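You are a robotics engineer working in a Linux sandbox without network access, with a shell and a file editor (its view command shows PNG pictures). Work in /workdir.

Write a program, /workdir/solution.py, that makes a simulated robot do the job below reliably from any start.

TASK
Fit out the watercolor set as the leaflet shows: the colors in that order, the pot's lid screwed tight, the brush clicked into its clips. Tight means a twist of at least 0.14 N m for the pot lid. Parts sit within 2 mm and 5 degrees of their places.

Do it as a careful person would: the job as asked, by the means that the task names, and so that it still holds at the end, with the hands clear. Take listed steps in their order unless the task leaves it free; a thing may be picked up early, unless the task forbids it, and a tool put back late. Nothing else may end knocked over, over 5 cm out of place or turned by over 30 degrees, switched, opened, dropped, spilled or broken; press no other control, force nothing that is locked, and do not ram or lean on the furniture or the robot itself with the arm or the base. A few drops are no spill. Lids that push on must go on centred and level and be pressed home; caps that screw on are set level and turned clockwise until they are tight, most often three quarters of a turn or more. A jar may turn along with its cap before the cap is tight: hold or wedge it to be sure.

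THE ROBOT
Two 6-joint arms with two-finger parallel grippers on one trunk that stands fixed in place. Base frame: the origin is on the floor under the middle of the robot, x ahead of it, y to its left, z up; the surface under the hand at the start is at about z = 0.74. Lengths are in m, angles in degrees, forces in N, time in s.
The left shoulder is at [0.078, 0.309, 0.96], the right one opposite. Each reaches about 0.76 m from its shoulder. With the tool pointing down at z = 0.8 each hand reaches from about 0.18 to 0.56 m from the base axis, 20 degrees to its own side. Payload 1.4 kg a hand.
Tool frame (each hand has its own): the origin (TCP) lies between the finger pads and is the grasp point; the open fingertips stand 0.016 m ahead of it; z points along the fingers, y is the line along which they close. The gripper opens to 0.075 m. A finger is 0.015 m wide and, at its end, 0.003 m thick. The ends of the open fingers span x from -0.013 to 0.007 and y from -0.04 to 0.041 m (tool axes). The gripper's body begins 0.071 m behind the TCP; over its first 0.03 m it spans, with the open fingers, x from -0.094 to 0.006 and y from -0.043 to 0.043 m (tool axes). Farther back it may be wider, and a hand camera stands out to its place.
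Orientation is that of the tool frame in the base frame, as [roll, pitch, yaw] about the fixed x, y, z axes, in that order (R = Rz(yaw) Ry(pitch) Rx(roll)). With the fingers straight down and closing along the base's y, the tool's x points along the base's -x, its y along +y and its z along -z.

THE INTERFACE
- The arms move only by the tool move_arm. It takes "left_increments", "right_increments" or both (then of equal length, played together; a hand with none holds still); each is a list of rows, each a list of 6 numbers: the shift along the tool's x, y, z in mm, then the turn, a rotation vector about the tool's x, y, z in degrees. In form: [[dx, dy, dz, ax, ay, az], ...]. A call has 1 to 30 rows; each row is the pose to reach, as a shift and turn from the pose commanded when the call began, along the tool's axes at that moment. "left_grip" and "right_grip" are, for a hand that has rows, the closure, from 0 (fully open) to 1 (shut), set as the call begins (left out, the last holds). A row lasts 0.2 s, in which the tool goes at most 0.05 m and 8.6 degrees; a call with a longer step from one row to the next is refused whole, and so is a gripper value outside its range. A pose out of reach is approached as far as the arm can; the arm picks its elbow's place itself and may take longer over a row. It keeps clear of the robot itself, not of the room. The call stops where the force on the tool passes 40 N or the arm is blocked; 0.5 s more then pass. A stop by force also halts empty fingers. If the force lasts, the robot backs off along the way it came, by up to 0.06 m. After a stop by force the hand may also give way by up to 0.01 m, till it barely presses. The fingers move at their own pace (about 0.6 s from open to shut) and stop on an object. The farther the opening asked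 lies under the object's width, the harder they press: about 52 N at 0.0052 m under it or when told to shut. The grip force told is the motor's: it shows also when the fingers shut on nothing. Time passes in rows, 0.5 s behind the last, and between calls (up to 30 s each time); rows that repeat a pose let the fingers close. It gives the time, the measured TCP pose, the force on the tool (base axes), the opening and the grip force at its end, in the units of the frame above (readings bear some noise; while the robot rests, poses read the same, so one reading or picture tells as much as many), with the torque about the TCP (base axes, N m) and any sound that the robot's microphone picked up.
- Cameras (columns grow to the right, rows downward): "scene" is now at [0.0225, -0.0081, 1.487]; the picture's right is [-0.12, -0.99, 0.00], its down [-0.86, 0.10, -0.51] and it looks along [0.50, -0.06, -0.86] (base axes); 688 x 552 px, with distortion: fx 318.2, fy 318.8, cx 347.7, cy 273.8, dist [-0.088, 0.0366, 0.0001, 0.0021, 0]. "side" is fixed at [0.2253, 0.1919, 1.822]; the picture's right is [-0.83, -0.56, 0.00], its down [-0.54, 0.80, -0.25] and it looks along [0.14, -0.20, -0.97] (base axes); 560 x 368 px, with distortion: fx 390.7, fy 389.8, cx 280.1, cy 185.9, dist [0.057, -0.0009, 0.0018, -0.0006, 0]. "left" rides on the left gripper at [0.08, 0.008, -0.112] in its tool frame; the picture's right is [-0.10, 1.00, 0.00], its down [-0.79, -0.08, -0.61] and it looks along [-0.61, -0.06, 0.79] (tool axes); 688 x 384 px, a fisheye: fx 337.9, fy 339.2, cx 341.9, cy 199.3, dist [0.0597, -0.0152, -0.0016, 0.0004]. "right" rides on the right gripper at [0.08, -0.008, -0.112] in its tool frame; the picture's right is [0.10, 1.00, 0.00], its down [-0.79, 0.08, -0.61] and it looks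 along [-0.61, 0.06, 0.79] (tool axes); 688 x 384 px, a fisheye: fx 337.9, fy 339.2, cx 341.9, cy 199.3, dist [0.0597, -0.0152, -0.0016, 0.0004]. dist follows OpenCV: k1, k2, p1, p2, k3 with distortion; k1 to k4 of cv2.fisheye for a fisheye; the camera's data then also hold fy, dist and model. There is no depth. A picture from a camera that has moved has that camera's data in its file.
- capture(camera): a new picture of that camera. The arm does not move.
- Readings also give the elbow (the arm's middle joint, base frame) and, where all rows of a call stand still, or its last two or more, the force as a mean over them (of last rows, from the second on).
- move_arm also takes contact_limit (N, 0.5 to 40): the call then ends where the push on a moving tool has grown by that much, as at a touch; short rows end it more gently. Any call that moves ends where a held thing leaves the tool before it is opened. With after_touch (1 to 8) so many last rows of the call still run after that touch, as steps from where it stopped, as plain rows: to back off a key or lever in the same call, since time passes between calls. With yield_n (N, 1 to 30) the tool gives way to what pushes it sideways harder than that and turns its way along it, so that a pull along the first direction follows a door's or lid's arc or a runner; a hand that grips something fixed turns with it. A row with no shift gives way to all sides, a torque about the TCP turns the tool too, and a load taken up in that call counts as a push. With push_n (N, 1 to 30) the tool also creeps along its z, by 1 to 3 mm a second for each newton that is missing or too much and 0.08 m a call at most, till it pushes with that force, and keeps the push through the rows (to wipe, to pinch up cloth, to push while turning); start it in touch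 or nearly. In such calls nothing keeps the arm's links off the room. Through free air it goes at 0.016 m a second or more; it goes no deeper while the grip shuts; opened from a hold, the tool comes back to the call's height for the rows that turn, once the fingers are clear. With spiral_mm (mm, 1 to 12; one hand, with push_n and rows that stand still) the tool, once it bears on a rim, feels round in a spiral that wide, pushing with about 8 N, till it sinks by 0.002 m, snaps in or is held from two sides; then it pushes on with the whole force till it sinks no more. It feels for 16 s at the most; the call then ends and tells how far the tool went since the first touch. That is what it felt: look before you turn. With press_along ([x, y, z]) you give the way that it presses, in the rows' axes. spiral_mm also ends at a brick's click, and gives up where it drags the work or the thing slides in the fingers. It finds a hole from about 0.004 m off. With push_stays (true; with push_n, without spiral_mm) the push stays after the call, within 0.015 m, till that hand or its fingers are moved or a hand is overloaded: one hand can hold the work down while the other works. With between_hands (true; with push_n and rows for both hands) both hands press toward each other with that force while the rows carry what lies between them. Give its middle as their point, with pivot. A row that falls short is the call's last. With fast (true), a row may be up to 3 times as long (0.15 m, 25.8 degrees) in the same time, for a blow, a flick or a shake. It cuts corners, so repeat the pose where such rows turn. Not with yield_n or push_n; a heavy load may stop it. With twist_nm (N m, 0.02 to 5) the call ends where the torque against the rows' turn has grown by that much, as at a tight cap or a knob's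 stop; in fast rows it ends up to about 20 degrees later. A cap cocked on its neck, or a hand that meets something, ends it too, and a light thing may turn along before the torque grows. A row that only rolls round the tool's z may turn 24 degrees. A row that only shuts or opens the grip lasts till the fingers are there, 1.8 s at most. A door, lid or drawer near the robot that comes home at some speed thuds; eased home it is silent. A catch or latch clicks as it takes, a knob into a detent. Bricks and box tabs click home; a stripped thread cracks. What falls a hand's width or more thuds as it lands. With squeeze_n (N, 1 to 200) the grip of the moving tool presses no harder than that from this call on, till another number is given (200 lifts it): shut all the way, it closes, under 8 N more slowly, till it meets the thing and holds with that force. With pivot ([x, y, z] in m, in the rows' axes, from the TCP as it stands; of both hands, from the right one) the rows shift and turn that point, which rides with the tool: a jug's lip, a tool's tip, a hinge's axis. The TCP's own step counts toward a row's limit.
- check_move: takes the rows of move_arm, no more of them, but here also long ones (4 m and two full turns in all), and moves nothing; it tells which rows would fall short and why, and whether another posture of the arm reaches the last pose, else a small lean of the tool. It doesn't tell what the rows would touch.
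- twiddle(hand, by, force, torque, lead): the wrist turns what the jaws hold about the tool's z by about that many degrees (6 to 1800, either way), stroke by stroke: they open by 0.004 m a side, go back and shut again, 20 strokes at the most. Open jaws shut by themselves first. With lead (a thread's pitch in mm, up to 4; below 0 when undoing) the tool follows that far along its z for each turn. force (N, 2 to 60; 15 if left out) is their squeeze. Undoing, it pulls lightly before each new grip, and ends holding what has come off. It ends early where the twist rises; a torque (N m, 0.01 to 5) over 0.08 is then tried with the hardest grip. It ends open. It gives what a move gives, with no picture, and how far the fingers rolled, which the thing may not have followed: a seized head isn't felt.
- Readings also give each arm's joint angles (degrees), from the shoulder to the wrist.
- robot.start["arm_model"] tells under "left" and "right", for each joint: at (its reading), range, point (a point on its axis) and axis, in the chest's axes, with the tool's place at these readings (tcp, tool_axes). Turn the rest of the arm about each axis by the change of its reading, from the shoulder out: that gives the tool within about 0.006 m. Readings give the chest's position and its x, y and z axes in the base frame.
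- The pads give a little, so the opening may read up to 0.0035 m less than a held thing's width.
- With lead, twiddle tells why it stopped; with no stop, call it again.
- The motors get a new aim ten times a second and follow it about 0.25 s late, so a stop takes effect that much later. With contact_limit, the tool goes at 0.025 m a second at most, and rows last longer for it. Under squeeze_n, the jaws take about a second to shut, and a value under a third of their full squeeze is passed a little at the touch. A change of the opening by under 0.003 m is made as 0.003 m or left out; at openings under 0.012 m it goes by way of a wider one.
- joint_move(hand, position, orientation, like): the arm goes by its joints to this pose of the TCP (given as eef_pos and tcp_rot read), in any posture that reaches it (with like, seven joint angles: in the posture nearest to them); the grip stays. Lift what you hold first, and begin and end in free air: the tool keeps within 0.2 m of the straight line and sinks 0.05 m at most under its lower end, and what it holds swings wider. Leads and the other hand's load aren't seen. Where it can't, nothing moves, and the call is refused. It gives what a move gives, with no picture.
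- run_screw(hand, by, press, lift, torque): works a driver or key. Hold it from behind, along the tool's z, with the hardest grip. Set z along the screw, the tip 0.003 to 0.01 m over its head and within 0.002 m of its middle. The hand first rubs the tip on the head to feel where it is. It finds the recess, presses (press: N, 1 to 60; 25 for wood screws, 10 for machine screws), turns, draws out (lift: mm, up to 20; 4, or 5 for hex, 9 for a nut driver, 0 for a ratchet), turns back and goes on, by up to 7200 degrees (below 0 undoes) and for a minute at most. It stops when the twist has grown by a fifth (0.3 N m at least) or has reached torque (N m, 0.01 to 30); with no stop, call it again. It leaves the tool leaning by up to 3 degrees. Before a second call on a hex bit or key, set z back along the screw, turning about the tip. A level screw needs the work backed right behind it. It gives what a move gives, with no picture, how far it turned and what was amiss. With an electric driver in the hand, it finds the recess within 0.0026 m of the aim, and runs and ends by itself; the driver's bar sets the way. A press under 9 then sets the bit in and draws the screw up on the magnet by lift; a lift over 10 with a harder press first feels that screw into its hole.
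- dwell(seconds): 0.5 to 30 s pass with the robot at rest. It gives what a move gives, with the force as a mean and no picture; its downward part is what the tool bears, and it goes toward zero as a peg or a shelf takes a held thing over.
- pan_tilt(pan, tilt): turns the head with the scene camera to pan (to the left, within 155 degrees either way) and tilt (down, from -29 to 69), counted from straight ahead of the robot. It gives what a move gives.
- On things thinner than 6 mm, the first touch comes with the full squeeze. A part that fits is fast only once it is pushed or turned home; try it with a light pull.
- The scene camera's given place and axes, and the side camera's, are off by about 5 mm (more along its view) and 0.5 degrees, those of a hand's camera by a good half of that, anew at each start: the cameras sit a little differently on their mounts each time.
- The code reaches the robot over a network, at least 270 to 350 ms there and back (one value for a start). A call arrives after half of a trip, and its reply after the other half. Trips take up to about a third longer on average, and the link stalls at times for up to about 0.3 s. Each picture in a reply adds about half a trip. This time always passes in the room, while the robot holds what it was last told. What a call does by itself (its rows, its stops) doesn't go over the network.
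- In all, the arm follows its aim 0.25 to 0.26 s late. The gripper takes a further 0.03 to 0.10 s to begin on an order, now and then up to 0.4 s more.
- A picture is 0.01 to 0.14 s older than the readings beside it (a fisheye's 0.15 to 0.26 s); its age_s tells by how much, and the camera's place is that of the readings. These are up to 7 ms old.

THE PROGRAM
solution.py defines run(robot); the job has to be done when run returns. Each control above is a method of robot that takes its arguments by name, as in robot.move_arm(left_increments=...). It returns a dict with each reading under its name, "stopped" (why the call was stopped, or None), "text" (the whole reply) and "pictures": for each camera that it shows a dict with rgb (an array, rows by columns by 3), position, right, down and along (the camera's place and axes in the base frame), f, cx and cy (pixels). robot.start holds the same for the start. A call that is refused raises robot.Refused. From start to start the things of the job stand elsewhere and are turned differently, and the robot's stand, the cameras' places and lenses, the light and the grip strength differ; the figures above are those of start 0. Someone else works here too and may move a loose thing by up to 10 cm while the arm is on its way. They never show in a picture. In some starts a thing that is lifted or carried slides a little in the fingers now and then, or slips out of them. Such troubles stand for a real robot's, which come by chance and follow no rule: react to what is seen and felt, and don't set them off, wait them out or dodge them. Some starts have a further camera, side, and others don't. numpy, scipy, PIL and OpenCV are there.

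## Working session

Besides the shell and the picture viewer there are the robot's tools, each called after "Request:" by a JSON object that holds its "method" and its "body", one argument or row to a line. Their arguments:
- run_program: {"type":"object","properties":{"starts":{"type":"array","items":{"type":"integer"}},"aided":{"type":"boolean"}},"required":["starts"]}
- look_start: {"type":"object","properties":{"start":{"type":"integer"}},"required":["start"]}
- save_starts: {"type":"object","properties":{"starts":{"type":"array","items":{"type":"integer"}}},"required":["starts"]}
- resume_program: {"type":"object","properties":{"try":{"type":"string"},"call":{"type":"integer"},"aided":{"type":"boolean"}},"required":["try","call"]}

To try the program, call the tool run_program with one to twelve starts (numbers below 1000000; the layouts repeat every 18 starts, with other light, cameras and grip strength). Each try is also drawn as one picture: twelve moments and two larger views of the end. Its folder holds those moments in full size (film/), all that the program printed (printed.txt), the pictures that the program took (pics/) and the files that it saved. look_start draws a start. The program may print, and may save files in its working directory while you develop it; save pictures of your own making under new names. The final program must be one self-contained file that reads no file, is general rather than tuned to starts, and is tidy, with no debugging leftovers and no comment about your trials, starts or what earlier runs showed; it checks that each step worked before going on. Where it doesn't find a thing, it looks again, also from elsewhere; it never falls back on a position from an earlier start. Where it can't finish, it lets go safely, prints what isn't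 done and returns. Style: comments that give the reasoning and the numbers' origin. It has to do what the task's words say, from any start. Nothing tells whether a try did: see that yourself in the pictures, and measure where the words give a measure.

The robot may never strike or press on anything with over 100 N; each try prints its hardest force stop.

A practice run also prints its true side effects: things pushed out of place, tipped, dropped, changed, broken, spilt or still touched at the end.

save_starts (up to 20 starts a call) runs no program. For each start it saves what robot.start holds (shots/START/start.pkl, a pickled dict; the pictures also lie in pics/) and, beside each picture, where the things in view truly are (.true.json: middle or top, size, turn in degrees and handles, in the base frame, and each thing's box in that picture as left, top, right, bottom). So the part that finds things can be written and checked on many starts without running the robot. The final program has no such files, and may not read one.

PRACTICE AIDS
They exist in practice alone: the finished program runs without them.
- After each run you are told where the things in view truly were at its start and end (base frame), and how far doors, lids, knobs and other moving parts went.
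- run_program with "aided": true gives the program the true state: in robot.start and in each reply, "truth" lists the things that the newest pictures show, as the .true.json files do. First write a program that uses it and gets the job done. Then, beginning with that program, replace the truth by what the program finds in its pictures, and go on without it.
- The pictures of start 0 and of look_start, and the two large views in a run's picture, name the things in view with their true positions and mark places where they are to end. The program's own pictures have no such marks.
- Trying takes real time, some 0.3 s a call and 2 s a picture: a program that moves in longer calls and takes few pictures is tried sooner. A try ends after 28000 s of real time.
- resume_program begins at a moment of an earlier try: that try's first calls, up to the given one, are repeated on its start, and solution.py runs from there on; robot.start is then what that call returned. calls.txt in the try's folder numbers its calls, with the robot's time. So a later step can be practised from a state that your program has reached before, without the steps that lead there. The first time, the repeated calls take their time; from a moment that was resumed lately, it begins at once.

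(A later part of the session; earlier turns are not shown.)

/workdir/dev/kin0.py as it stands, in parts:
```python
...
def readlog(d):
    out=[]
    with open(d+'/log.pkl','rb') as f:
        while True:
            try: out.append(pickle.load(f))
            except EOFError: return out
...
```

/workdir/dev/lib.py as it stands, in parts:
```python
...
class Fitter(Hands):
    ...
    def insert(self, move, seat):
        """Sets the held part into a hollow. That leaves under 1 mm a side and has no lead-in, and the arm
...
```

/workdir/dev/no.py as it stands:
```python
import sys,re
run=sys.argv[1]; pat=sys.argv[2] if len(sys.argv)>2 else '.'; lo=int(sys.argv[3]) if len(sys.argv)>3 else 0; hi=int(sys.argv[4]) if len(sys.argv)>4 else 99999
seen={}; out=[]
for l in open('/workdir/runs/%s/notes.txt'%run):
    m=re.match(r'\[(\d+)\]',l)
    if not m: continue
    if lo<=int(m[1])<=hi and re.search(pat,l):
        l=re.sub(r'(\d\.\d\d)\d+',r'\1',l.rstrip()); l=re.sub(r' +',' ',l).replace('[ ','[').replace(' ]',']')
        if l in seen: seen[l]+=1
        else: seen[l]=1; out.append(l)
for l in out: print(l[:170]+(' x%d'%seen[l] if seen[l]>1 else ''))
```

```bash
cd /workdir && cat > dev/cl.py <<'E'
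import sys; sys.path.insert(0,'/workdir/dev')
from dbg import *
import kin0
L=kin0.readlog('/workdir/runs/'+sys.argv[1])
for name,kw,r in L[1:]:
    if int(sys.argv[2])<=r['n']<=int(sys.argv[3]) and name!='capture':
        s='left' if any(k.startswith('left') for k in kw) or kw.get('hand')=='left' else 'right'
        rows=np.array(kw.get(s+'_increments',[[0]*6]))
        print(r['n'],name,s,len(rows),rows[-1],{k:v for k,v in kw.items() if 'incre' not in k},np.array(r[s+'_eef_pos'])*1e3,'F',r[s+'_force'],'q',np.delete(r[s+'_joint angles'],2),'op',r[s+'_opening'],r.get('heard') or '')
        if r['stopped'] or len(sys.argv)>4: print('   ',r['stopped'],[ (k,r[k]) for k in r if 'reach' in k or 'short' in k]); print(rows)
E
python dev/cl.py 027_start46 216 224; python dev/cl.py 027_start48 746 752;  python dev/cl.py 027_start49 428 437; cat src/p5_kin.py
```

```text
217 move_arm right 14 [-18.   -2.7  -0.2   0.5  -1.5  -0.6] {} [603.7  -2.3 804.3] F [9.2, 4.9, -1.8] q [ 25.8  75.6  27.4  49.8  66.4 -60.3] op 0.0287 
218 move_arm right 14 [ 1.4 10.8  9.3 -1.5 -4.6  2.3] {} [601.   -2.7 802.3] F [9.4, 3.3, 0.1] q [ 25.   70.9  38.1  42.2  63.3 -58.6] op 0.0287 
219 move_arm right 13 [ 27.6   4.3   6.1  -6.2 -10.1   5.5] {} [604.2  -9.2 800.3] F [-6.1, -0.3, 1.9] q [ 20.3  73.7  36.4  40.8  47.8 -57.6] op 0.0287 
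221 move_arm right 10 [-37.7 -10.3 -28.9   2.   -1.2  -2.2] {} [605.2  -9.  823.1] F [-2.6, -0.3, -1.5] q [ 20.2  72.7  33.3  44.8  47.7 -57.9] op 0.0287 
222 move_arm right 15 [-0.9 -1.6  5.3  6.2 16.2 -6.7] {} [605.9  -8.5 815.8] F [7.5, 3.1, -0.7] q [ 25.3  72.9  30.3  49.   66.8 -60.7] op 0.0287 
224 move_arm right 16 [-3.8  2.6  8.3 -1.3 -1.3  0.6] {} [602.   -7.3 806.7] F [-7.7, -3.0, -1.6] q [ 25.4  75.6  26.4  51.8  66.2 -61.2] op 0.0287 
    stopped in row 13 (right hand): the force on the tool passed its limit at 40 N (the readings are from after the stop); the commanded pose is now the measured one []
[[ 2.1  2.7  3.5 -0.7  0.1  0.2]
 [ 4.3  5.4  7.  -1.4  0.1  0.4]
 [ 6.4  8.3 10.4 -2.1  0.2  0.6]
 [ 8.6 11.2 13.8 -2.8  0.3  0.8]
 [10.8 14.1 17.1 -3.4  0.3  1. ]
 [10.6 14.1 17.5 -3.5  0.3  1. ]
 [10.4 14.1 17.8 -3.6  0.3  1. ]
 [10.2 14.1 18.1 -3.7  0.2  1. ]
 [10.  14.1 18.4 -3.7  0.2  1. ]
 [ 9.9 14.2 18.7 -3.8  0.2  0.9]
 [ 9.7 14.3 19.  -3.9  0.2  0.9]
 [ 6.3 11.2 16.2 -3.2 -0.2  0.8]
 [ 2.9  8.1 13.3 -2.6 -0.6  0.7]
 [-0.6  5.1 10.4 -2.  -0.9  0.7]
 [-4.   2.1  7.5 -1.3 -1.3  0.6]
 [-3.8  2.6  8.3 -1.3 -1.3  0.6]]
747 move_arm right 12 [10.  -1.1 28.2  1.4  1.3  0.6] {} [ 515.7 -135.6  790.5] F [1.4, 1.1, 0.4] q [18.8 70.9 36.1 71.4 89.5  9.5] op 0.0089 
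748 move_arm right 5 [-3.6  3.7 -2.8 -1.3 -1.3 -0. ] {} [ 516.1 -133.5  783.1] F [6.1, 2.2, -0.1] q [18.9 70.9 37.9 69.3 89.1  9.5] op 0.0089 
750 move_arm right 8 [ -1.1   0.6 -21.    0.    0.1   0. ] {} [ 519.3 -132.3  807.3] F [-4.6, -1.4, -0.7] q [18.9 69.7 34.6 72.8 89.1  9.5] op 0.0089 
751 move_arm right 14 [-2.5 -9.7  8.9 -0.2  2.1  0.6] {} [ 531.1 -136.5  791.7] F [-18.6, -5.8, -2.5] q [17.9 76.1 25.3 75.4 88.8  9.4] op 0.0089 
752 move_arm right 13 [-6.2  0.6  5.3 -0.3 -1.8 -0. ] {} [ 520.3 -138.6  772.1] F [8.7, 1.8, 1.1] q [17.9 78.1 26.2 75.6 88.3  9.4] op 0.0089 
    stopped in row 4 (right hand): the force on the tool passed its limit at 40 N (the readings are from after the stop); the commanded pose is now the measured one []
[[-0.  -0.2  0.2 -0.   0.1  0. ]
 [-1.6  0.  -0.8 -0.1 -0.4  0. ]
 [-3.1  0.3 -1.9 -0.2 -0.9 -0. ]
 [-4.6  0.6 -2.9 -0.2 -1.3 -0. ]
 [-6.1  0.9 -4.  -0.3 -1.8 -0. ]
 [-6.1  0.8 -1.7 -0.3 -1.8 -0. ]
 [-6.1  0.7  0.7 -0.3 -1.8 -0. ]
 [-6.1  0.7  3.  -0.3 -1.8 -0. ]
 [-6.2  0.6  5.3 -0.3 -1.8 -0. ]
 [-6.2  0.6  5.3 -0.3 -1.8 -0. ]
 [-6.2  0.6  5.3 -0.3 -1.8 -0. ]
 [-6.2  0.6  5.3 -0.3 -1.8 -0. ]
 [-6.2  0.6  5.3 -0.3 -1.8 -0. ]]
428 move_arm left 14 [  15.2  394.2 -128.5  -11.9   11.   -23.8] {} [475.4 396.1 929.2] F [4.7, 0.8, 1.3] q [-11.6  34.8  69.8  64.6  97.3  14. ] op 0.0748 
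429 move_arm left 14 [179.2 211.8 -65.4  -1.4  10.4 -23.1] {} [210.1 504.9 974.3] F [2.5, 1.9, 0.3] q [-51.9   2.5 102.9  71.3  92.3  -2.3] op 0.0748 
430 joint_move left 1 [0 0 0 0 0 0] {'hand': 'left', 'position': [0.2101000000000001, 0.5049, 0.9742999999999998], 'orientation': [177.59999999999997, 3.2000000000000046, -130.4]} [210.5 505.3 973.9] F [1.2, 0.2, -0.7] q [-51.8   2.6 102.9  71.1  92.4  -2.2] op 0.0748 
431 move_arm right 15 [-137.   421.8   88.4  -11.4  -25.3  -36.6] {'right_grip': 0.2533333333333333} [ 627.9 -350.9  902.5] F [-11.7, 0.3, -1.9] q [-4.6 52.6 49.  46.9 93.7  6.7] op 0.056 
432 move_arm right 15 [  9.5 200.9  56.8  -9.8  -9.6  -9.5] {'right_grip': 0.2533333333333333} [ 692.2 -160.3  847.4] F [2.1, 0.2, 1.3] q [13.3 71.  30.4 37.4 95.9 10.6] op 0.056 
434 move_arm right 15 [  -7.3 -107.5   12.3    0.2    1.4   -0.9] {'right_grip': 0.2533333333333333} [ 687.7 -250.7  801.4] F [10.0, 0.7, -0.5] q [ 4.6 75.2 29.6 40.2 91.3  3.8] op 0.056 
    stopped in row 11 (right hand): the force on the tool passed its limit at 40 N (the readings are from after the stop); the commanded pose is now the measured one []
[[  -5.6   -6.1   -3.5   -0.3   -0.4   -0.1]
 [  -7.   -16.    -1.7   -0.2   -0.3   -0.2]
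 [  -8.3  -26.     0.    -0.1   -0.2   -0.3]
 [ -10.   -40.3    2.3    0.    -0.1   -0.4]
 [ -11.4  -54.7    4.2    0.2   -0.    -0.5]
 [ -12.1  -64.3    5.4    0.2    0.    -0.5]
 [ -12.8  -73.9    6.5    0.3    0.1   -0.6]
 [ -13.3  -83.6    7.5    0.4    0.1   -0.7]
 [ -13.7  -93.7    8.4    0.5    0.2   -0.7]
 [ -14.  -103.9    9.1    0.5    0.2   -0.8]
 [  -7.3 -107.5   12.3    0.2    1.4   -0.9]
 [  -7.3 -107.5   12.3    0.2    1.4   -0.9]
 [  -7.3 -107.5   12.3    0.2    1.4   -0.9]
 [  -7.3 -107.5   12.3    0.2    1.4   -0.9]
 [  -7.3 -107.5   12.3    0.2    1.4   -0.9]]
435 move_arm right 1 [ 0.  0.  0. -0.  0.  0.] {'right_grip': 0.1466666666666666} [ 689.2 -249.8  805.2] F [9.3, 0.9, -0.4] q [ 4.6 74.7 29.8 39.8 91.2  3.8] op 0.064 
436 move_arm right 1 [ 0.  0.  0. -0.  0.  0.] {'right_grip': 0.039999999999999813} [ 688.9 -249.8  804.7] F [8.2, 0.3, -0.8] q [ 4.6 74.7 30.  39.8 91.2  3.8] op 0.072 
437 move_arm right 1 [ 0.  0.  0. -0.  0.  0.] {'right_grip': 0.0} [ 687.3 -249.8  802.9] F [-0.3, 0.4, -1.5] q [ 4.6 74.4 30.8 39.5 91.2  3.8] op 0.075 
# ----------------------------------------------------------------------------
# Kinematics: a turning base, three parallel hinges, a wrist yaw and a roll
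# ----------------------------------------------------------------------------

class Kinematics:
    """The arm as its motors reckon it. Angles are radians; arrays of poses or angles are fine."""

    MIDDLE = rad([0, 0, 90, 0, 90, 0])      # upper arm upright, forearm and tool straight ahead

    def __init__(self, model, chest):
        moving = [0, 1, 3, 4, 5, 6]         # the third joint of the readings is a dummy
        at = rad(np.array(model["at"])[moving])
        self.low, self.high = rad(np.array(model["range"])[moving]).T
        points, axes = np.array(model["point"])[moving] + chest, unit(np.array(model["axis"])[moving])
        # Carry the joints to the middle posture, where the links' measures can be read off.
        T = np.eye(4)
        for i in range(6):
            point, axis = points[i].copy(), axes[i].copy()
            points[i], axes[i] = apply(T, point), T[:3, :3] @ axis
            T = T @ about(point, from_twist(np.r_[0, 0, 0, axis * (self.MIDDLE[i] - at[i])]))
        tcp = apply(T, np.array(model["tcp"]) + chest)
        self.sign = np.sign([axes[0, 2], axes[1, 1], axes[2, 1], axes[3, 1], axes[4, 2], axes[5, 0]])
        self.foot = np.array([points[0, 0], points[1:5, 1].mean(), points[1, 2]])
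        self.shoulder = points[1, 0] - points[0, 0]
        self.upper = points[2, 2] - points[1, 2]
        self.fore = (points[3] - points[2]) * [1, 0, 1]
        self.wrist = points[4, 0] - points[3, 0]
        self.tool = shift(tcp[0] - points[4, 0], 0, tcp[2] - points[5, 2]) @ ry(90)

    def frames(self, q):
        """The frames of the six joints, then of the tool."""
        a = np.moveaxis((np.asarray(q) - self.MIDDLE) * self.sign, -1, 0)
        links = (self.foot, (self.shoulder, 0, 0), (0, 0, self.upper), self.fore, (self.wrist, 0, 0), (0, 0, 0))
        T, out = np.eye(4), []
        for link, axis, angle in zip(links, (2, 1, 1, 1, 2, 0), a):
            T = T @ shift(link) @ turn(axis, angle)
            out.append(T)
        return out + [T @ self.tool]

    def forward(self, q):
        return self.frames(q)[-1]

    def jacobian(self, q):
        F = self.frames(q)
        axes = np.array([T[:3, axis] for T, axis in zip(F, (2, 1, 1, 1, 2, 0))]) * self.sign[:, None]
        levers = F[-1][:3, 3] - np.array([T[:3, 3] for T in F[:6]])
        return np.vstack([np.cross(axes, levers).T, axes.T])

    def inverse(self, T):
        """Joint angles with the elbow up; NaN where the pose is out of reach."""
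        W = T @ inv(self.tool)
        w = W[..., :3, 3] - self.foot
        base = np.arctan2(w[..., 1], w[..., 0])
        R = turn(2, -base) @ W
        pitch = np.arctan2(-R[..., 2, 0], R[..., 0, 0])
        yaw = np.arcsin(np.clip(R[..., 1, 0], -1, 1))
        R = turn(2, -yaw) @ turn(1, -pitch) @ R
        roll = np.arctan2(R[..., 2, 1], R[..., 1, 1])
        x = np.hypot(w[..., 0], w[..., 1]) - self.shoulder - self.wrist * np.cos(pitch)
        z = w[..., 2] + self.wrist * np.sin(pitch)
        fore, crank = np.linalg.norm(self.fore), np.arctan2(self.fore[0], self.fore[2])
        cosine = (x * x + z * z - self.upper ** 2 - fore ** 2) / (2 * self.upper * fore)
        bend = np.arccos(np.where(np.abs(cosine) <= 1, cosine, np.nan))
        lift = np.arctan2(x, z) - np.arctan2(fore * np.sin(bend), self.upper + fore * np.cos(bend))
        elbow = bend - crank
        return np.stack([base, lift, elbow, pitch - lift - elbow, yaw, roll], -1) * self.sign + self.MIDDLE

    def room(self, q):
        """Degrees to the nearest end of a joint. Near the stretched elbow (14 degrees) small steps
        of the tool take great turns of the joints, so the elbow's end is put at 20 degrees."""
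        low = np.maximum(self.low, rad([-95, -60, 20, -88, 12, -118]))
        high = np.minimum(self.high, rad([95, 118, 168, 88, 168, 118]))
        return np.nan_to_num(np.degrees(np.minimum(q - low, high - q).min(-1)), nan=-99.0)
```

```bash
cd /workdir && python dev/no.py 027_start49 "JUDGE|TRUE|TROUBLE|insert|^.....  ?set|PLAN" 255 427 | cut -c1-140 | head -90
```

```text
[256] JUDGE red cake seated 0.74/0.70 wrong 0 0.51 free 0.74/0.69 [1.3 0.3 -0.4 0. -1. -0.5] [0.8 0.1 -0.2 0. -0.1 0.2]
[256] TRUE red cake [1.7 -0.6 0.7] tilt 0 yaw 0.0 [0.76, 0.77]
[256] PLAN pink cake left w 19 lean 36 36 cost 8.7 last
[262] settle [-1.3 -0.6 0.5]
[266] insert (1, -1) 1
[272] set [0.6 -2.1 0.8]
[272] TRUE pink cake [1.8 -0.6 0.8] tilt 1 yaw 0.0 [0.76, 0.77]
[280] JUDGE pink cake seated 0.79/0.76 wrong 2 0.47 free 0.79/0.77 [-0. -0.8 0. 0.9 -0.1 0.1] [-0.1 -0.8 0. 0.1 -0. -0.1]
[280] TRUE pink cake [0.8 -0.6 0.8] tilt 0 yaw 0.0 [0.76, 0.77]
[280] PLAN purple cake left w 30 lean 0 0 cost 0.7 last
[286] settle [0.2 -1.7 2.4]
[287] settle [1.1 2.8 -0.1]
[288] settle [0.5 -0.8 -0.6]
[292] insert (-1, -1) 1
[297] set [-2.9 -0.7 5.4]
[297] TRUE purple cake [-3.6 -0.7 5.1] tilt 2 yaw 1.0 [0.76, 0.78]
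[298] insert (1, -1) 1
[303] set [-0.1 -1.1 -0.]
[303] TRUE purple cake [1.4 -1.7 0.1] tilt 1 yaw 0.0 [0.76, 0.77]
[311] JUDGE purple cake seated 0.77/0.72 wrong 7 0.44 free 0.78/0.74 [0.9 -0.2 -0.8 1.5 -0.1 1.] [0.6 -0.6 -0.4 0.1 -0. 0.4]
[311] TRUE purple cake [1.4 -1.7 0.1] tilt 0 yaw 0.0 [0.76, 0.77]
[311] PLAN blue cake left w 30 lean 30 30 cost 1.2 last
[316] settle [-1. 0. 0.8]
[320] insert (1, -1) 1
[326] set [1.8 -0.6 1.6]
[326] TRUE blue cake [1.5 -0.7 0.2] tilt 0 yaw 0.0 [0.76, 0.77]
[335] JUDGE blue cake seated 0.77/0.72 wrong 3 0.50 free 0.78/0.74 [0.3 -0.5 0.4 0.4 0.1 0.1] [0.3 -0.6 0.4 0.1 0. 0.3]
[335] TRUE blue cake [1.5 -0.7 0.2] tilt 0 yaw 0.0 [0.76, 0.77]
[335] PLAN green cake left w 30 lean 33 30 cost 3.2 last
[340] settle [1.3 1. 0.8]
[344] insert (1, -1) 1
[349] set [-0. 1.8 5.2]
[349] TRUE green cake [2.5 2.4 5.4] tilt 1 yaw 0.0 [0.76, 0.78]
[350] insert (1, -1) 1
[355] set [-0.8 -0.7 0.8]
[355] TRUE green cake [1.5 -0.6 0.4] tilt 1 yaw 0.0 [0.76, 0.77]
[363] JUDGE green cake seated 0.79/0.76 wrong 5 0.50 free 0.80/0.76 [0.4 -0.9 -0.1 1. -0.4 0.5] [0.4 -1.1 -0. 0.1 -0. 0.6]
[363] TRUE green cake [1.5 -0.6 0.4] tilt 0 yaw 0.0 [0.76, 0.77]
[363] PLAN brown cake left w 30 lean 30 30 cost 2.6 last
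[369] settle [-0.3 2. 0.2]
[373] insert (1, -1) 1
[378] set [2.3 -0.5 3.7]
[378] TRUE brown cake [1.6 -0.6 1.5] tilt 1 yaw 0.0 [0.76, 0.77]
[379] insert (1, -1) 1
[384] set [2.3 -0.4 3.6]
[384] TRUE brown cake [1.6 -0.6 1.5] tilt 2 yaw 0.0 [0.76, 0.77]
[385] insert (1, -1) 1
[390] set [0.9 0.6 5.8]
[390] TRUE brown cake [1.6 0.4 7.5] tilt 2 yaw 0.0 [0.76, 0.78]
[391] insert (1, -1) 1
[396] set [2.2 1.2 5.3]
[396] TRUE brown cake [2.6 0.4 11.5] tilt 3 yaw 0.0 [0.77, 0.78]
[397] TROUBLE the brown cake doesn't go in
[404] PLAN brown cake left w 30 lean 30 30 cost 3.8 last
[409] settle [1.8 -1. 4.2]
[410] settle [1.3 0.8 -1.4]
[414] insert (1, -1) 1
[420] set [0.7 -0.1 0.4]
[420] TRUE brown cake [0.6 -0.6 0.5] tilt 0 yaw 0.0 [0.76, 0.77]
[427] JUDGE brown cake seated 0.76/0.69 wrong 1 0.48 free 0.77/0.71 [0.9 -1.2 0.2 -0.6 -0.4 -0.5] [1. -1.3 0.2 0. -0. -0.3]
[427] TRUE brown cake [-0.4 -0.6 0.5] tilt 0 yaw 0.0 [0.76, 0.77]
[427] PLAN pot right w 38 lean 36 36 cost 4.5 last
```

```bash
cd /workdir && python dev/no.py 027_start37 "TROUBLE|inspect|PLAN|drag|pulled|locate rack|MARK" 70 215 | cut -c1-150 | head -60;  cat src/p7_terrain.py | sed -n '/^def route/,$p'
```

```text
[81] locate rack 0.83 [731.8 -15.3 738.4]
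[81] locate rack 0.83 [582.3 162.8 747.2]
[81] MARK rack real 287 clock 171.6
[86] inspect rack merit 0.82 0.77 [0.4 1.1 -0.9 -0. 0. 0.2] foot 739.1
[86] drag right [-18.1 -67.6 0.] [24. 85.3 29.9 14.9 103.8 90.3]
[91] pulled [-19.4 -54.8 -7.4] [3.9, 3.3, 0.9]
[93] PLAN rack right w 53 lean 49 49 cost 11.1 last
[97] inspect rack merit 0.69 0.53 [21.5 -17.3 -1.2 -0. 0. 3.7] foot 738.8
[97] TROUBLE the rack lies otherwise than was thought
[101] inspect rack merit 0.82 0.78 [0.7 2.7 -1.7 0. 0. -0.6] foot 738.3
[101] drag right [-7.8 -29. 0.] [20.9 75.9 45.2 14.8 102. 91.3]
[104] pulled [-6.4 -14.2 -1.9] [5.1, 4.5, 1.3]
[106] PLAN rack right w 53 lean 49 49 cost 11.6 last
[110] inspect rack merit 0.72 0.55 [4.8 -12.3 -1.9 -0. 0. 1.1] foot 738.1
[110] TROUBLE the rack lies otherwise than was thought
[115] inspect rack merit 0.81 0.79 [0.4 1.7 -0. 0. -0. -0.3] foot 740.0
[115] drag right [0. 30. 0.] [19.4 72.7 51.5 11.8 102. 91.2]
[119] pulled [4.2 19.2 -2.1] [-5.1, -3.0, 4.4]
[125] inspect rack merit 0.80 0.78 [-14. 7.2 -0.3 -0. 0. -1.3] foot 739.7
[125] TROUBLE the rack lies otherwise than was thought
[133] inspect rack merit 0.76 0.67 [-2.1 0.1 -3.2 -0. 0. -0.1] foot 736.8
[133] drag left [-12.9 48.3 0.] [28.8 86. 30.9 9.5 74.7 -88.]
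[137] pulled [-13.8 34.3 -1.8] [4.6, -4.0, 2.2]
[148] inspect rack merit 0.72 0.52 [-7.7 4.4 -0.7 -0. -0. -0.5] foot 739.3
[148] drag right [18.1 -67.6 0.] [22.4 78.9 39. 19.6 93.5 97.6]
[154] pulled [16.5 -50.7 -2.6] [5.5, 4.6, 2.7]
[160] inspect rack merit 0.80 0.74 [18. -5.5 -0.2 0. 0. -0.6] foot 739.8
[160] TROUBLE the rack lies otherwise than was thought
[165] inspect rack merit 0.70 0.57 [0.9 -2.7 -2.5 -0. 0. 0.2] foot 737.5
[165] drag right [-7.8 29. 0.] [19.6 76. 45.3 9.2 73.2 -56.5]
[170] pulled [-5.3 17.1 -4.5] [-5.6, -3.6, 4.2]
[177] inspect rack merit 0.80 0.78 [-29.2 9.4 -0.4 -0. 0. -0.1] foot 739.6
[177] TROUBLE the rack lies otherwise than was thought
[182] inspect rack merit 0.76 0.64 [2. -3.5 -3.8 -0. 0. 0.3] foot 736.2
[182] drag right [-7.8 29. 0.] [19.8 76.6 44.4 9.5 73.3 -56.5]
[186] pulled [-4.3 18.4 -3.2] [-6.2, -4.6, 2.5]
[188] MARK rack real 611 clock 463.3
[188] PLAN rack left w 38 lean 20 20 cost 4.7 [440. 125. 748.]
[195] inspect rack merit 0.79 0.78 [0. -0. -1.6 0. -0. -0.3] foot 746.4
[214] PLAN rack right w 38 lean 24 24 cost 2.0 last
def route(arm, goal, terrain, load=None, height=12 * MM):
    """A path of joint angles from where the arm is to a pose, lifted as far as it takes to keep
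    the hand and its load that height over everything on the way."""
    if arm.kin.room(arm.joints_for(goal)) < -4:
        raise Trouble("that is out of the %s arm's reach" % arm.name)
    points = np.vstack([*hand_points(arm.opening, arm.side), *([] if load is None else [load])])
    ends = np.array([arm.hand, goal])
    allowed = np.minimum(terrain.clearance(ends, points, 8 * MM) - MM, height)
    share, best = np.linspace(0, 1, 41)[:, None], (-np.inf, None)
    # Where lifting the ends isn't enough, the shoulder leans back in between.
    for lean, lift in grid((0, 8, 18), (0, 0.015, 0.03, 0.045, 0.06, 0.08, 0.11, 0.15)):
        up, down = (rise(arm, T, max(ends[:, 2, 3].min() + lift - T[2, 3], 0)) for T in ends)
        up[0] = arm.q
        across = up[-1] + share * (down[-1] - up[-1]) - np.sin(np.pi * share) * rad([0, lean, 0, 0, 0, 0])
        poses = arm.hand_at(across)
        placed = apply(poses, points)
        # Close to either end the hand may be as low as it is there.
        away = np.array([np.linalg.norm(placed - placed[end], axis=-1).max(-1) for end in (0, -1)])
        needed = np.minimum(height, (allowed[:, None] + np.maximum(away - 4 * MM, 0)).min(0))
        short = max((needed - terrain.clearance(poses, points, 8 * MM)).max(), 0)
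        # Things may have been moved since they were seen, so a long way leads over the tallest of them.
        far = np.linalg.norm((poses[:, None] - ends)[..., :2, 3], axis=-1).min(1) > 0.05
        low = max(TABLE + TALLEST - placed[far, :, 2].min(initial=1), 0)
        if short < 0.7 * height and clear_of_robot(poses, points).min() > -0.01 and arm.kin.room(across).min() > -7:
            best = max(best, (-short - 0.05 * low, np.vstack([up[1:], across[4:-1:4], down[::-1]])), key=lambda way: way[0])
        if best[0] == 0:
            break
    if best[1] is None:
        raise Trouble("the %s arm has no way there" % arm.name)
    return best[1]
```

```bash
cd /workdir && cat src/p3b_grasps.py src/p3_models.py | cut -c1-170; sed -n '/^def rise/,/^def route/p' src/p7_terrain.py
```

```text
class Grasp:
    """A way to hold a part: the hand's pose in the part's frame, the width between the pads, how far
    down the part they reach, how far the fingers open to each side to take it and to let go (all mm),
    and how much less it is liked than the best."""

    def __init__(self, hand, width, bite, slack, cost):
        self.hand, self.width, self.bite, self.cost = hand, width * MM, bite * MM, cost
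        self.wide, self.loose = (width + 2 * np.array(slack)) * MM


def pinches(top, face, width, bite, slack=(7, 4), cost=0.0):
    """Grasps that close along the y of the frame `face` and reach bite under the point top of the part
    (mm), with the hand leaning about that y by any angle at which it clears a flat table."""
    x, z = grid(np.arange(-30, 7.1, 0.5), np.arange(-16, 15.9, 0.45)).T
    pad = np.c_[x, 0 * x, z][x >= np.interp(-z, -FINGER[:, 0], FINGER[:, 1])]
    grasps = []
    for lean in (-30, -20, -10, 0, 8, 16, 24, 30, 36, 41, 45, 49, 52):
        R = ry(-lean) @ DOWN
        points = apply(R, pad)
        lowest = points[:, 2].min()
        middle = points[points[:, 2] < lowest + min(bite, 10), 0].mean()
        hand = shift(np.array(top) * MM) @ face @ shift(-middle * MM, 0, (-bite - lowest) * MM) @ R
        grasps.append(Grasp(hand, width, bite, slack, cost))
    return grasps


def by_flank_or_foot(height):
    """Grasps for a pot that has fallen over."""
    flanks = [pinches((19 * side, 0, height), ry(90 * side), 38, 26, cost=1) for side in (-1, 1)]
    return flanks[0] + flanks[1] + pinches((0, 0, 0), ry(180), 38, 26, cost=2)


# The bites leave the fingertips about 2 mm over the rim of the hollow that the part goes into.
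# Cakes in a rack are 6 mm apart, so fingers that go between them bite less and hardly open.
CAKE_GRASPS = (pinches((0, 0, 14), rz(0), 30, 7.5) + pinches((0, 0, 14), rz(90), 19, 6.5, (7, 1), 2.5)
               + pinches((0, 0, 14), rz(90), 19, 6.5, (2, 1), 4)
               + [grasp for top, face, width in (((9.5, 0, 7), ry(90), 30), ((-9.5, 0, 7), ry(-90), 30),
                                                 ((0, 15, 7), rz(90) @ ry(90), 19), ((0, -15, 7), rz(90) @ ry(-90), 19),
                                                 ((0, 0, 0), ry(180), 30))
                  for grasp in pinches(top, face, width, 11, cost=4)])
# A rack is taken across its width, or from inside its end cells.
RACK_GRASPS = ([grasp for x in (0, -20, 20, -40, 40) for grasp in pinches((x, 0, 13), rz(0), 38, 6.5, cost=abs(x) / 15)]
               + pinches((0, 0, 13), rz(90), 53.4, 4.8, (6, 3), 3))
POT_GRASPS = pinches((0, 0, 46), rz(0), 38, 26, (9, 4)) + by_flank_or_foot(25)
LID_GRASPS = pinches((0, 0, 13), rz(0), 43, 10)
TURNING_GRASPS = pinches((0, 0, 13), rz(0), 43, 12, (9, 9))
JAR_TOP_GRASPS = pinches((0, 0, LID_DOWN + 13), rz(0), 43, 13)
JAR_GRASPS = JAR_TOP_GRASPS + by_flank_or_foot(18)
# The wrists can't bend far enough for the hands to face each other, so for tightening the lid's hand leans.
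JAR_LEANING_GRASPS = [grasp for grasp in JAR_TOP_GRASPS if angle_between(grasp.hand[:3, 2], -UP) > 29]
DISH_GRASPS = pinches((0, 0, 19), rz(0), 48, 11)
# The brush is taken between its rests, which is also between the clips.
BRUSH_GRASPS = [grasp for side in (-1, 1) for grasp in pinches((5 * side, 0, 5), ry(90 * side), 10, 8.5)]
# ----------------------------------------------------------------------------
# The things of the job and the gripper, as measured in the hand cameras' pictures (mm)
# ----------------------------------------------------------------------------

POCKETS = ((-37.8, 43.9), (-37.8, -16.1))
POT_RECESS, DISH_RECESS = (66.0, 43.9), (66.0, -20.0)
CELLS = (-37.4, -12.5, 12.5, 37.4)
CLIPS = ((-28.0, -64.0), (36.0, -64.0))
BRUSH_PLACE = (10.0, -64.0, 29.0)   # the middle of its handle; the leaflet shows the bristles toward -x
BLOCK_TOP, BLOCK_FLOOR, RACK_FLOOR = 16.5, 12.3, 8.3
LID_SET, LID_DOWN, PITCH = 40.5, 35.5, 3.0      # the lid's edge over the pot's foot, and the thread's pitch


def block_shape():
    clips = [box((x - 4, x + 4), (y - 8.3, y + 8.3), (BLOCK_TOP, 29.5)) for x, y in CLIPS]
    shape = Shape(box((-105, 105), (-80, 80), (0, BLOCK_TOP)), *clips)
    shape.screens = clips
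    shape.sweep([(-9, 1.5), (0, 1.5), (0, BLOCK_TOP), (-9, BLOCK_TOP)], "^^", (105, 80), step=4)
    hollow = np.array([(9, BLOCK_TOP), (0, BLOCK_TOP), (0, BLOCK_FLOOR), (-9, BLOCK_FLOOR)])
    for centre in POCKETS:
        shape.sweep(hollow, "^v", (53.7, 19.75), centre, step=4)
    shape.sweep(hollow + (19.8, 0), "^v", None, POT_RECESS, step=4)
    return shape.sweep(hollow + (21.9, 0), "^v", None, DISH_RECESS, step=4)


def rack_shape():
    shape = Shape(box((-53, 53), (-19, 19), (0, 13)))
    shape.sweep([(-5, 0.4), (0, 0.4), (0, 12.9), (-3, 12.9)], "^^", (52.6, 18.8), step=3)
    for x in CELLS:
        shape.sweep([(4, 12.9), (0, 12.9), (0, RACK_FLOOR), (-8, RACK_FLOOR)], "^v", (10.65, 15.9), (x, 0), step=3)
    return shape


# The edges are bevelled, so they show about 0.5 mm inside the solids.
BLOCK, RACK = block_shape(), rack_shape()
CAKE = Shape(box((-9.5, 9.5), (-15, 15), (0, 14))).sweep(
    [(-5, 0.5), (0, 0.5), (0, 8), (-0.66, 13.3), (-8, 13.3)], "^v^", (9.45, 14.85), step=2)
CAKE_CORE = box((-6, 6), (-15, 15), (0, 14))        # what is in the way of fingers that go between cakes
POT = Shape(drum((19, 0), (19, 46))).sweep(
    [(0, 0), (17.6, 0), (19.05, 2), (19.05, 35), (17.5, 36), (17.5, 45.8), (14.25, 45.8), (14.25, 4)], "^~..^^")
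LID = Shape(drum((21.5, 0), (21.5, 13))).sweep([(10, 0.5), (21.5, 0.5), (21.2, 12.4), (0, 12.4)], "^^")
# The jar is the pot with its lid screwed down.
JAR = Shape(drum((19, 0), (19, LID_DOWN)), drum((21.5, LID_DOWN), (21.5, LID_DOWN + 13)))
JAR.sweep([(0, 0), (17.6, 0), (19.05, 2), (19.05, LID_DOWN - 3)], "~~")
JAR.sweep(np.array([(10, 0.5), (21.5, 0.5), (21.2, 12.4), (0, 12.4)]) + (0, LID_DOWN), "^^")
JAR.screens = [drum((17, 2), (17, LID_DOWN)), drum((19.5, LID_DOWN + 2), (19.5, LID_DOWN + 11))]
DISH = Shape(drum((21, 0), (24, 19))).sweep(
    [(10, 0.7), (20.5, 0.7), (22.6, 13.7), (24, 18.1), (22.25, 18.1), (18.1, 3.1), (0, 3.1)], "^.^^v")
# The brush's z runs along it, from the middle of the handle toward the bristles.
BRUSH = Shape(drum((5, -50), (5, 50), (3.5, 80), (1, 89))).sweep(
    [(0, -50.3), (3, -50.3), (5, -47), (5, 50), (3.4, 69), (3.6, 74), (0.5, 89), (0, 89)], "~~vv..", step=1.8)
BRUSH.sweep([(0, -50), (3.8, -50), (4.5, -47)], "^", step=0.7)      # its end tells where it is lengthwise
# It comes on two rests, which hold it this high over the table.
RESTS, RESTS_TOP = [box((-1, 1), (-9, 9), (z - 5, z + 5)) for z in (-28, 36)], 16

# A finger's sections in the hand's frame: z, x of its back, thickness. Its front is at x = 7.
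FINGER = np.array([(15.85, -4.2, 2.75), (0, -18.1, 5.6), (-10.84, -24.6, 7.5), (-25, -34, 13.4), (-62, -80, 26)])


def finger_solids(side):
    def section(z, back, thickness):
        return [(x, side * y, z) for x in (7, back) for y in (0, thickness)]

    return [Solid(np.array(section(*a) + section(*b)) * MM) for a, b in zip(FINGER[[0, 2]], FINGER[[2, 4]])]


FINGER_SOLIDS = {side: finger_solids(side) for side in (-1, 1)}


def finger_shape(opening):
    """The outlines of both fingers near their tips, as the hand's camera sees them."""
    shape = Shape()
    for side in (-1, 1):
        z, back, thickness = FINGER[:4].T
        lines = [np.c_[0 * z + 7, side * (opening / MM / 2 + thickness), z]]
        if opening > 0.05:
            lines.append(np.c_[back, 0 * z + side * opening / MM / 2, z])
        for line in lines:
            for a, b in zip(line, line[1:]):
                points = a + np.linspace(0.12, 0.88, 8)[:, None] * (b - a)
                shape.edge(points * MM, unit(b - a), [UP, UP], [-UP, -UP], 1)
        tip = np.tile((7, side * (opening / MM / 2 + 0.7), z[0]), (3, 1))
        shape.edge(tip * MM, (0, 1, 0), [UP, UP], [-UP, -UP], 1)
    return shape
def rise(arm, T, height):
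    """Joint angles that lift the hand from T by a height, or by as much of it as the arm can.
    Where it is at the end of a joint, it draws in toward its foot or away from it as it rises."""
    inward = unit((arm.kin.foot - T[:3, 3]) * (1, 1, 0))
    share = np.linspace(0, 1, 5)[:, None]
    for part, draw in grid((1, 0.6, 0.3), (0, 0.3, -0.3, 0.7, -0.7)):
        q = arm.joints_for(shifts(part * height * (share * UP + draw * share ** 2 * inward)) @ T)
        if arm.kin.room(q).min() > min(0, arm.kin.room(q[0]) - 1):
            return q
    return q[:1]


def route(arm, goal, terrain, load=None, height=12 * MM):
```

```bash
cd /workdir && for r in 37 39 41 42 43 44 47 48 50 52; do echo == $r; python dev/no.py 027_start$r "capped|JUDGE lid|TRUE lid|lid doesn|PLAN lid.*last|run down" | cut -c1-125; done
```

```text
== 37
[505] PLAN lid right w 43 lean 30 30 cost 3.9 last
[522] capped [1.4 -0. 3.6]
[530] capped [1.3 0.6 4.4]
[536] capped [-0.1 0.4 -1.1]
[543] JUDGE lid seated 0.75/0.84 wrong 0 0.39 free 0.73/0.80 [-0.3 0.5 -1. 0.1 0.5 0.] [-0.5 -0. -0.7 0.1 0.2 -2.]
[543] TRUE lid [0.1 -0.5 -0.6] tilt 0 yaw 67.0 [0.79, 0.80]
[543] run down right 100 lean 30 4.74
[625] JUDGE lid seated 0.74/0.85 wrong 3 0.42 free 0.75/0.85 [0.9 0.6 0. 0.1 0.4 -0.] [0.9 0.6 0.1 0. 0.2 2.]
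[625] TRUE lid [0.5 0.5 0.7] tilt 0 yaw 10.0 [0.78, 0.80]
== 39
[445] PLAN lid right w 43 lean 10 10 cost 0.1 last
[458] PLAN lid right w 43 lean 8 8 cost 0.9 last
[473] capped [-0.2 0.5 5.4]
[478] capped [-0.4 -0.8 -0.6]
[485] JUDGE lid seated 0.75/0.76 wrong 0 0.47 free 0.73/0.73 [-0. 0.4 -0.8 -0.3 -0.1 -0.] [-0.4 0.5 -0.4 -0.2 -0. 2.]
[485] TRUE lid [0.8 1.1 -0.6] tilt 0 yaw 18.0 [0.79, 0.80]
[485] run down left 150 lean 0 2.01
[545] JUDGE lid seated 0.66/0.74 wrong 3 0.52 free 0.67/0.75 [1.8 -0.9 0.1 -0.6 -0.5 0.] [1.8 -0.8 0.1 -0.2 -0.1 -2.]
[545] TRUE lid [2.1 0.4 0.7] tilt 0 yaw -40.0 [0.78, 0.80]
== 41
[371] PLAN lid right w 43 lean 45 45 cost 5.9 last
[388] capped [0.2 0.1 5.8]
[393] capped [-0.2 2.1 6.]
[398] capped [0.7 1.9 5.3]
[403] capped [-0.2 3. 5.2]
[404] TROUBLE the lid doesn't go on the pot
[411] PLAN lid right w 43 lean 20 20 cost 1.3 last
[426] capped [-0.3 2.3 5.6]
[431] capped [-1. 0.7 0.]
[438] JUDGE lid seated 0.80/0.79 wrong 2 0.46 free 0.81/0.80 [0.4 0. -0.4 -0.5 0.8 -0.] [0.4 -0. -0.5 -0.2 0.1 2.]
[438] TRUE lid [0.6 -0.6 -0.5] tilt 0 yaw -20.0 [0.79, 0.80]
[438] run down left 150 lean 0 2.02
[497] JUDGE lid seated 0.59/0.71 wrong 3 0.47 free 0.59/0.72 [-0.2 0.3 -0.2 -0.3 0.3 0.] [-0.3 0.7 -0.6 -0.3 0.1 -2.]
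[497] TRUE lid [0.2 -0.6 0.7] tilt 0 yaw -76.0 [0.78, 0.80]
== 42
[452] PLAN lid right w 43 lean 36 36 cost 3.7 last
[470] capped [2.4 -0.5 4.8]
[475] capped [1.4 1.9 4.2]
[481] capped [0.6 0. -0.7]
[488] JUDGE lid seated 0.66/0.77 wrong 1 0.45 free 0.66/0.76 [0.4 -0.8 -0.7 -0.2 -0.3 -0.] [0.3 -0.9 -0.7 0. -0.1 -2.]
[488] TRUE lid [-0.4 -0.2 -0.3] tilt 0 yaw 81.0 [0.79, 0.80]
[488] run down right 100 lean 45 6.59
[565] JUDGE lid seated 0.70/0.79 wrong 6 0.50 free 0.71/0.79 [-1.5 1.1 0.4 0.4 -0.2 0.] [-1.5 1.2 0.3 0.2 -0.1 -2.]
[565] TRUE lid [-0.8 1.7 0.7] tilt 0 yaw 23.0 [0.78, 0.80]
== 43
[465] PLAN lid right w 43 lean 30 30 cost 0.7 last
[492] capped [1.6 0.3 6.1]
[500] capped [1.5 0.4 6.1]
[506] capped [0.2 0.2 1.4]
[515] JUDGE lid seated 0.75/0.83 wrong 3 0.44 free 0.75/0.85 [0.2 0.4 -1.1 -0.1 0.3 0.] [0.2 0.4 -1. -0.1 0. -2.]
[515] TRUE lid [0.6 -1. -0.7] tilt 0 yaw -85.0 [0.79, 0.80]
[515] run down right 120 lean 24 3.67
[586] JUDGE lid seated 0.76/0.81 wrong 2 0.53 free 0.75/0.80 [0.3 0.7 -0.1 -0.1 -0.1 -0.] [0.3 0.7 -0.1 -0. -0.1 -0.]
[586] TRUE lid [0.3 -0.4 0.7] tilt 0 yaw 38.0 [0.78, 0.80]
== 44
[415] PLAN lid right w 43 lean 0 0 cost 0.0 last
[436] capped [-0.2 -0.2 -2.1]
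[443] JUDGE lid seated 0.74/0.78 wrong 2 0.46 free 0.75/0.78 [-0.4 -0.3 -0.4 0.4 0.4 0.] [-0.4 -0.7 -0.2 0.1 0.1 -0.]
[443] TRUE lid [-0.2 -0.7 -0.1] tilt 0 yaw -27.0 [0.79, 0.80]
[443] run down right 150 lean 0 2.01
[499] JUDGE lid seated 0.79/0.79 wrong 7 0.65 free 0.70/0.62 [-0.1 -0.7 1. 0.2 0.3 -0.] [-0.4 -0.3 0.4 -0.1 0. 2.]
[499] TRUE lid [-0.7 -0.1 0.7] tilt 0 yaw -85.0 [0.78, 0.80]
== 47
[327] PLAN lid right w 43 lean 0 0 cost 0.0 last
[343] capped [2.1 1.4 2.]
[350] JUDGE lid seated 0.73/0.77 wrong 2 0.55 free 0.66/0.65 [-1.1 1.4 -0.3 0.4 0.5 -0.] [-1.2 1.5 -0.4 -0. 0.2 2.]
[350] TRUE lid [-0.7 1.1 -0.7] tilt 0 yaw 48.0 [0.79, 0.80]
[350] run down right 150 lean 0 2.13
[406] JUDGE lid seated 0.72/0.78 wrong 2 0.55 free 0.72/0.77 [0.4 -0.8 -0.1 -0.4 0.2 0.] [0.3 -0.4 -0.4 -0.2 0.1 2.]
[406] TRUE lid [0.1 -1.4 0.7] tilt 0 yaw -10.0 [0.78, 0.80]
== 48
[414] PLAN lid right w 43 lean 24 24 cost 1.8 last
[432] capped [2. 1.8 5.8]
[438] capped [1.2 1. 5.6]
[446] capped [0.8 0.8 4.4]
[454] capped [1.9 1.3 5.5]
[455] TROUBLE the lid doesn't go on the pot
[461] PLAN lid right w 43 lean 24 24 cost 2.6 last
[479] capped [-0.2 -0.4 4.2]
[487] capped [2.6 0.3 5.3]
[494] capped [-0.4 -0.4 -0.5]
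[501] JUDGE lid seated 0.73/0.70 wrong 6 0.49 free 0.75/0.72 [-1.3 -0.5 -0.3 -0.9 -1.1 -0.] [-1.7 -0.2 -0. -0.2 -0.3 2.]
[501] TRUE lid [0. 0. -0.2] tilt 0 yaw -2.0 [0.79, 0.80]
[501] run down right 100 lean 30 4.70
[583] JUDGE lid seated 0.81/0.83 wrong 4 0.60 free 0.81/0.83 [2. 0.1 0.1 0.8 -0.5 0.] [1.7 -0.1 0.3 0.3 -0.3 2.]
[583] TRUE lid [1.8 0.2 0.7] tilt 0 yaw -59.0 [0.78, 0.80]
== 50
[411] PLAN lid right w 43 lean 0 0 cost 0.0 last
[427] capped [0.7 -0. 2.]
[434] JUDGE lid seated 0.46/0.35 wrong 1 0.47 free 0.74/0.80 [-1.3 0.1 2.7 -1.6 -15. -0.] [-1.7 -0.1 0.2 0.1 -0.1 -2.]
[434] TRUE lid [-3.3 1.1 2.2] tilt 15 yaw 35.0 [0.78, 0.81]
[434] TROUBLE the lid doesn't sit right
[434] PLAN lid right w 43 lean 8 8 cost 1.0 last
== 52
[600] PLAN lid right w 43 lean 30 30 cost 1.3 last
[620] capped [-0.7 -1.9 3.2]
[628] capped [0.9 0.4 3.4]
[636] capped [1. 1.4 3.3]
[642] capped [0.3 -1. 3.7]
[643] TROUBLE the lid doesn't go on the pot
[649] PLAN lid right w 43 lean 30 30 cost 2.2 last
[664] capped [-0.3 -0.4 0.]
[673] JUDGE lid seated 0.69/0.78 wrong 3 0.50 free 0.70/0.79 [-0.2 0.2 -1.2 -0. 0.4 0.] [-0.1 0.2 -1.1 -0.2 0.1 -2.]
[673] TRUE lid [-1.1 0.6 -0.7] tilt 0 yaw 64.0 [0.79, 0.80]
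[673] run down right 100 lean 45 6.73
[681] run down right 100 lean 41 6.14
[753] JUDGE lid seated 0.72/0.82 wrong 1 0.49 free 0.72/0.82 [-0.1 0.4 0.2 0.6 0.1 -0.] [0. 0.3 0.2 0.2 0. -2.]
[753] TRUE lid [-1. 0.3 0.7] tilt 0 yaw 6.0 [0.78, 0.80]
```

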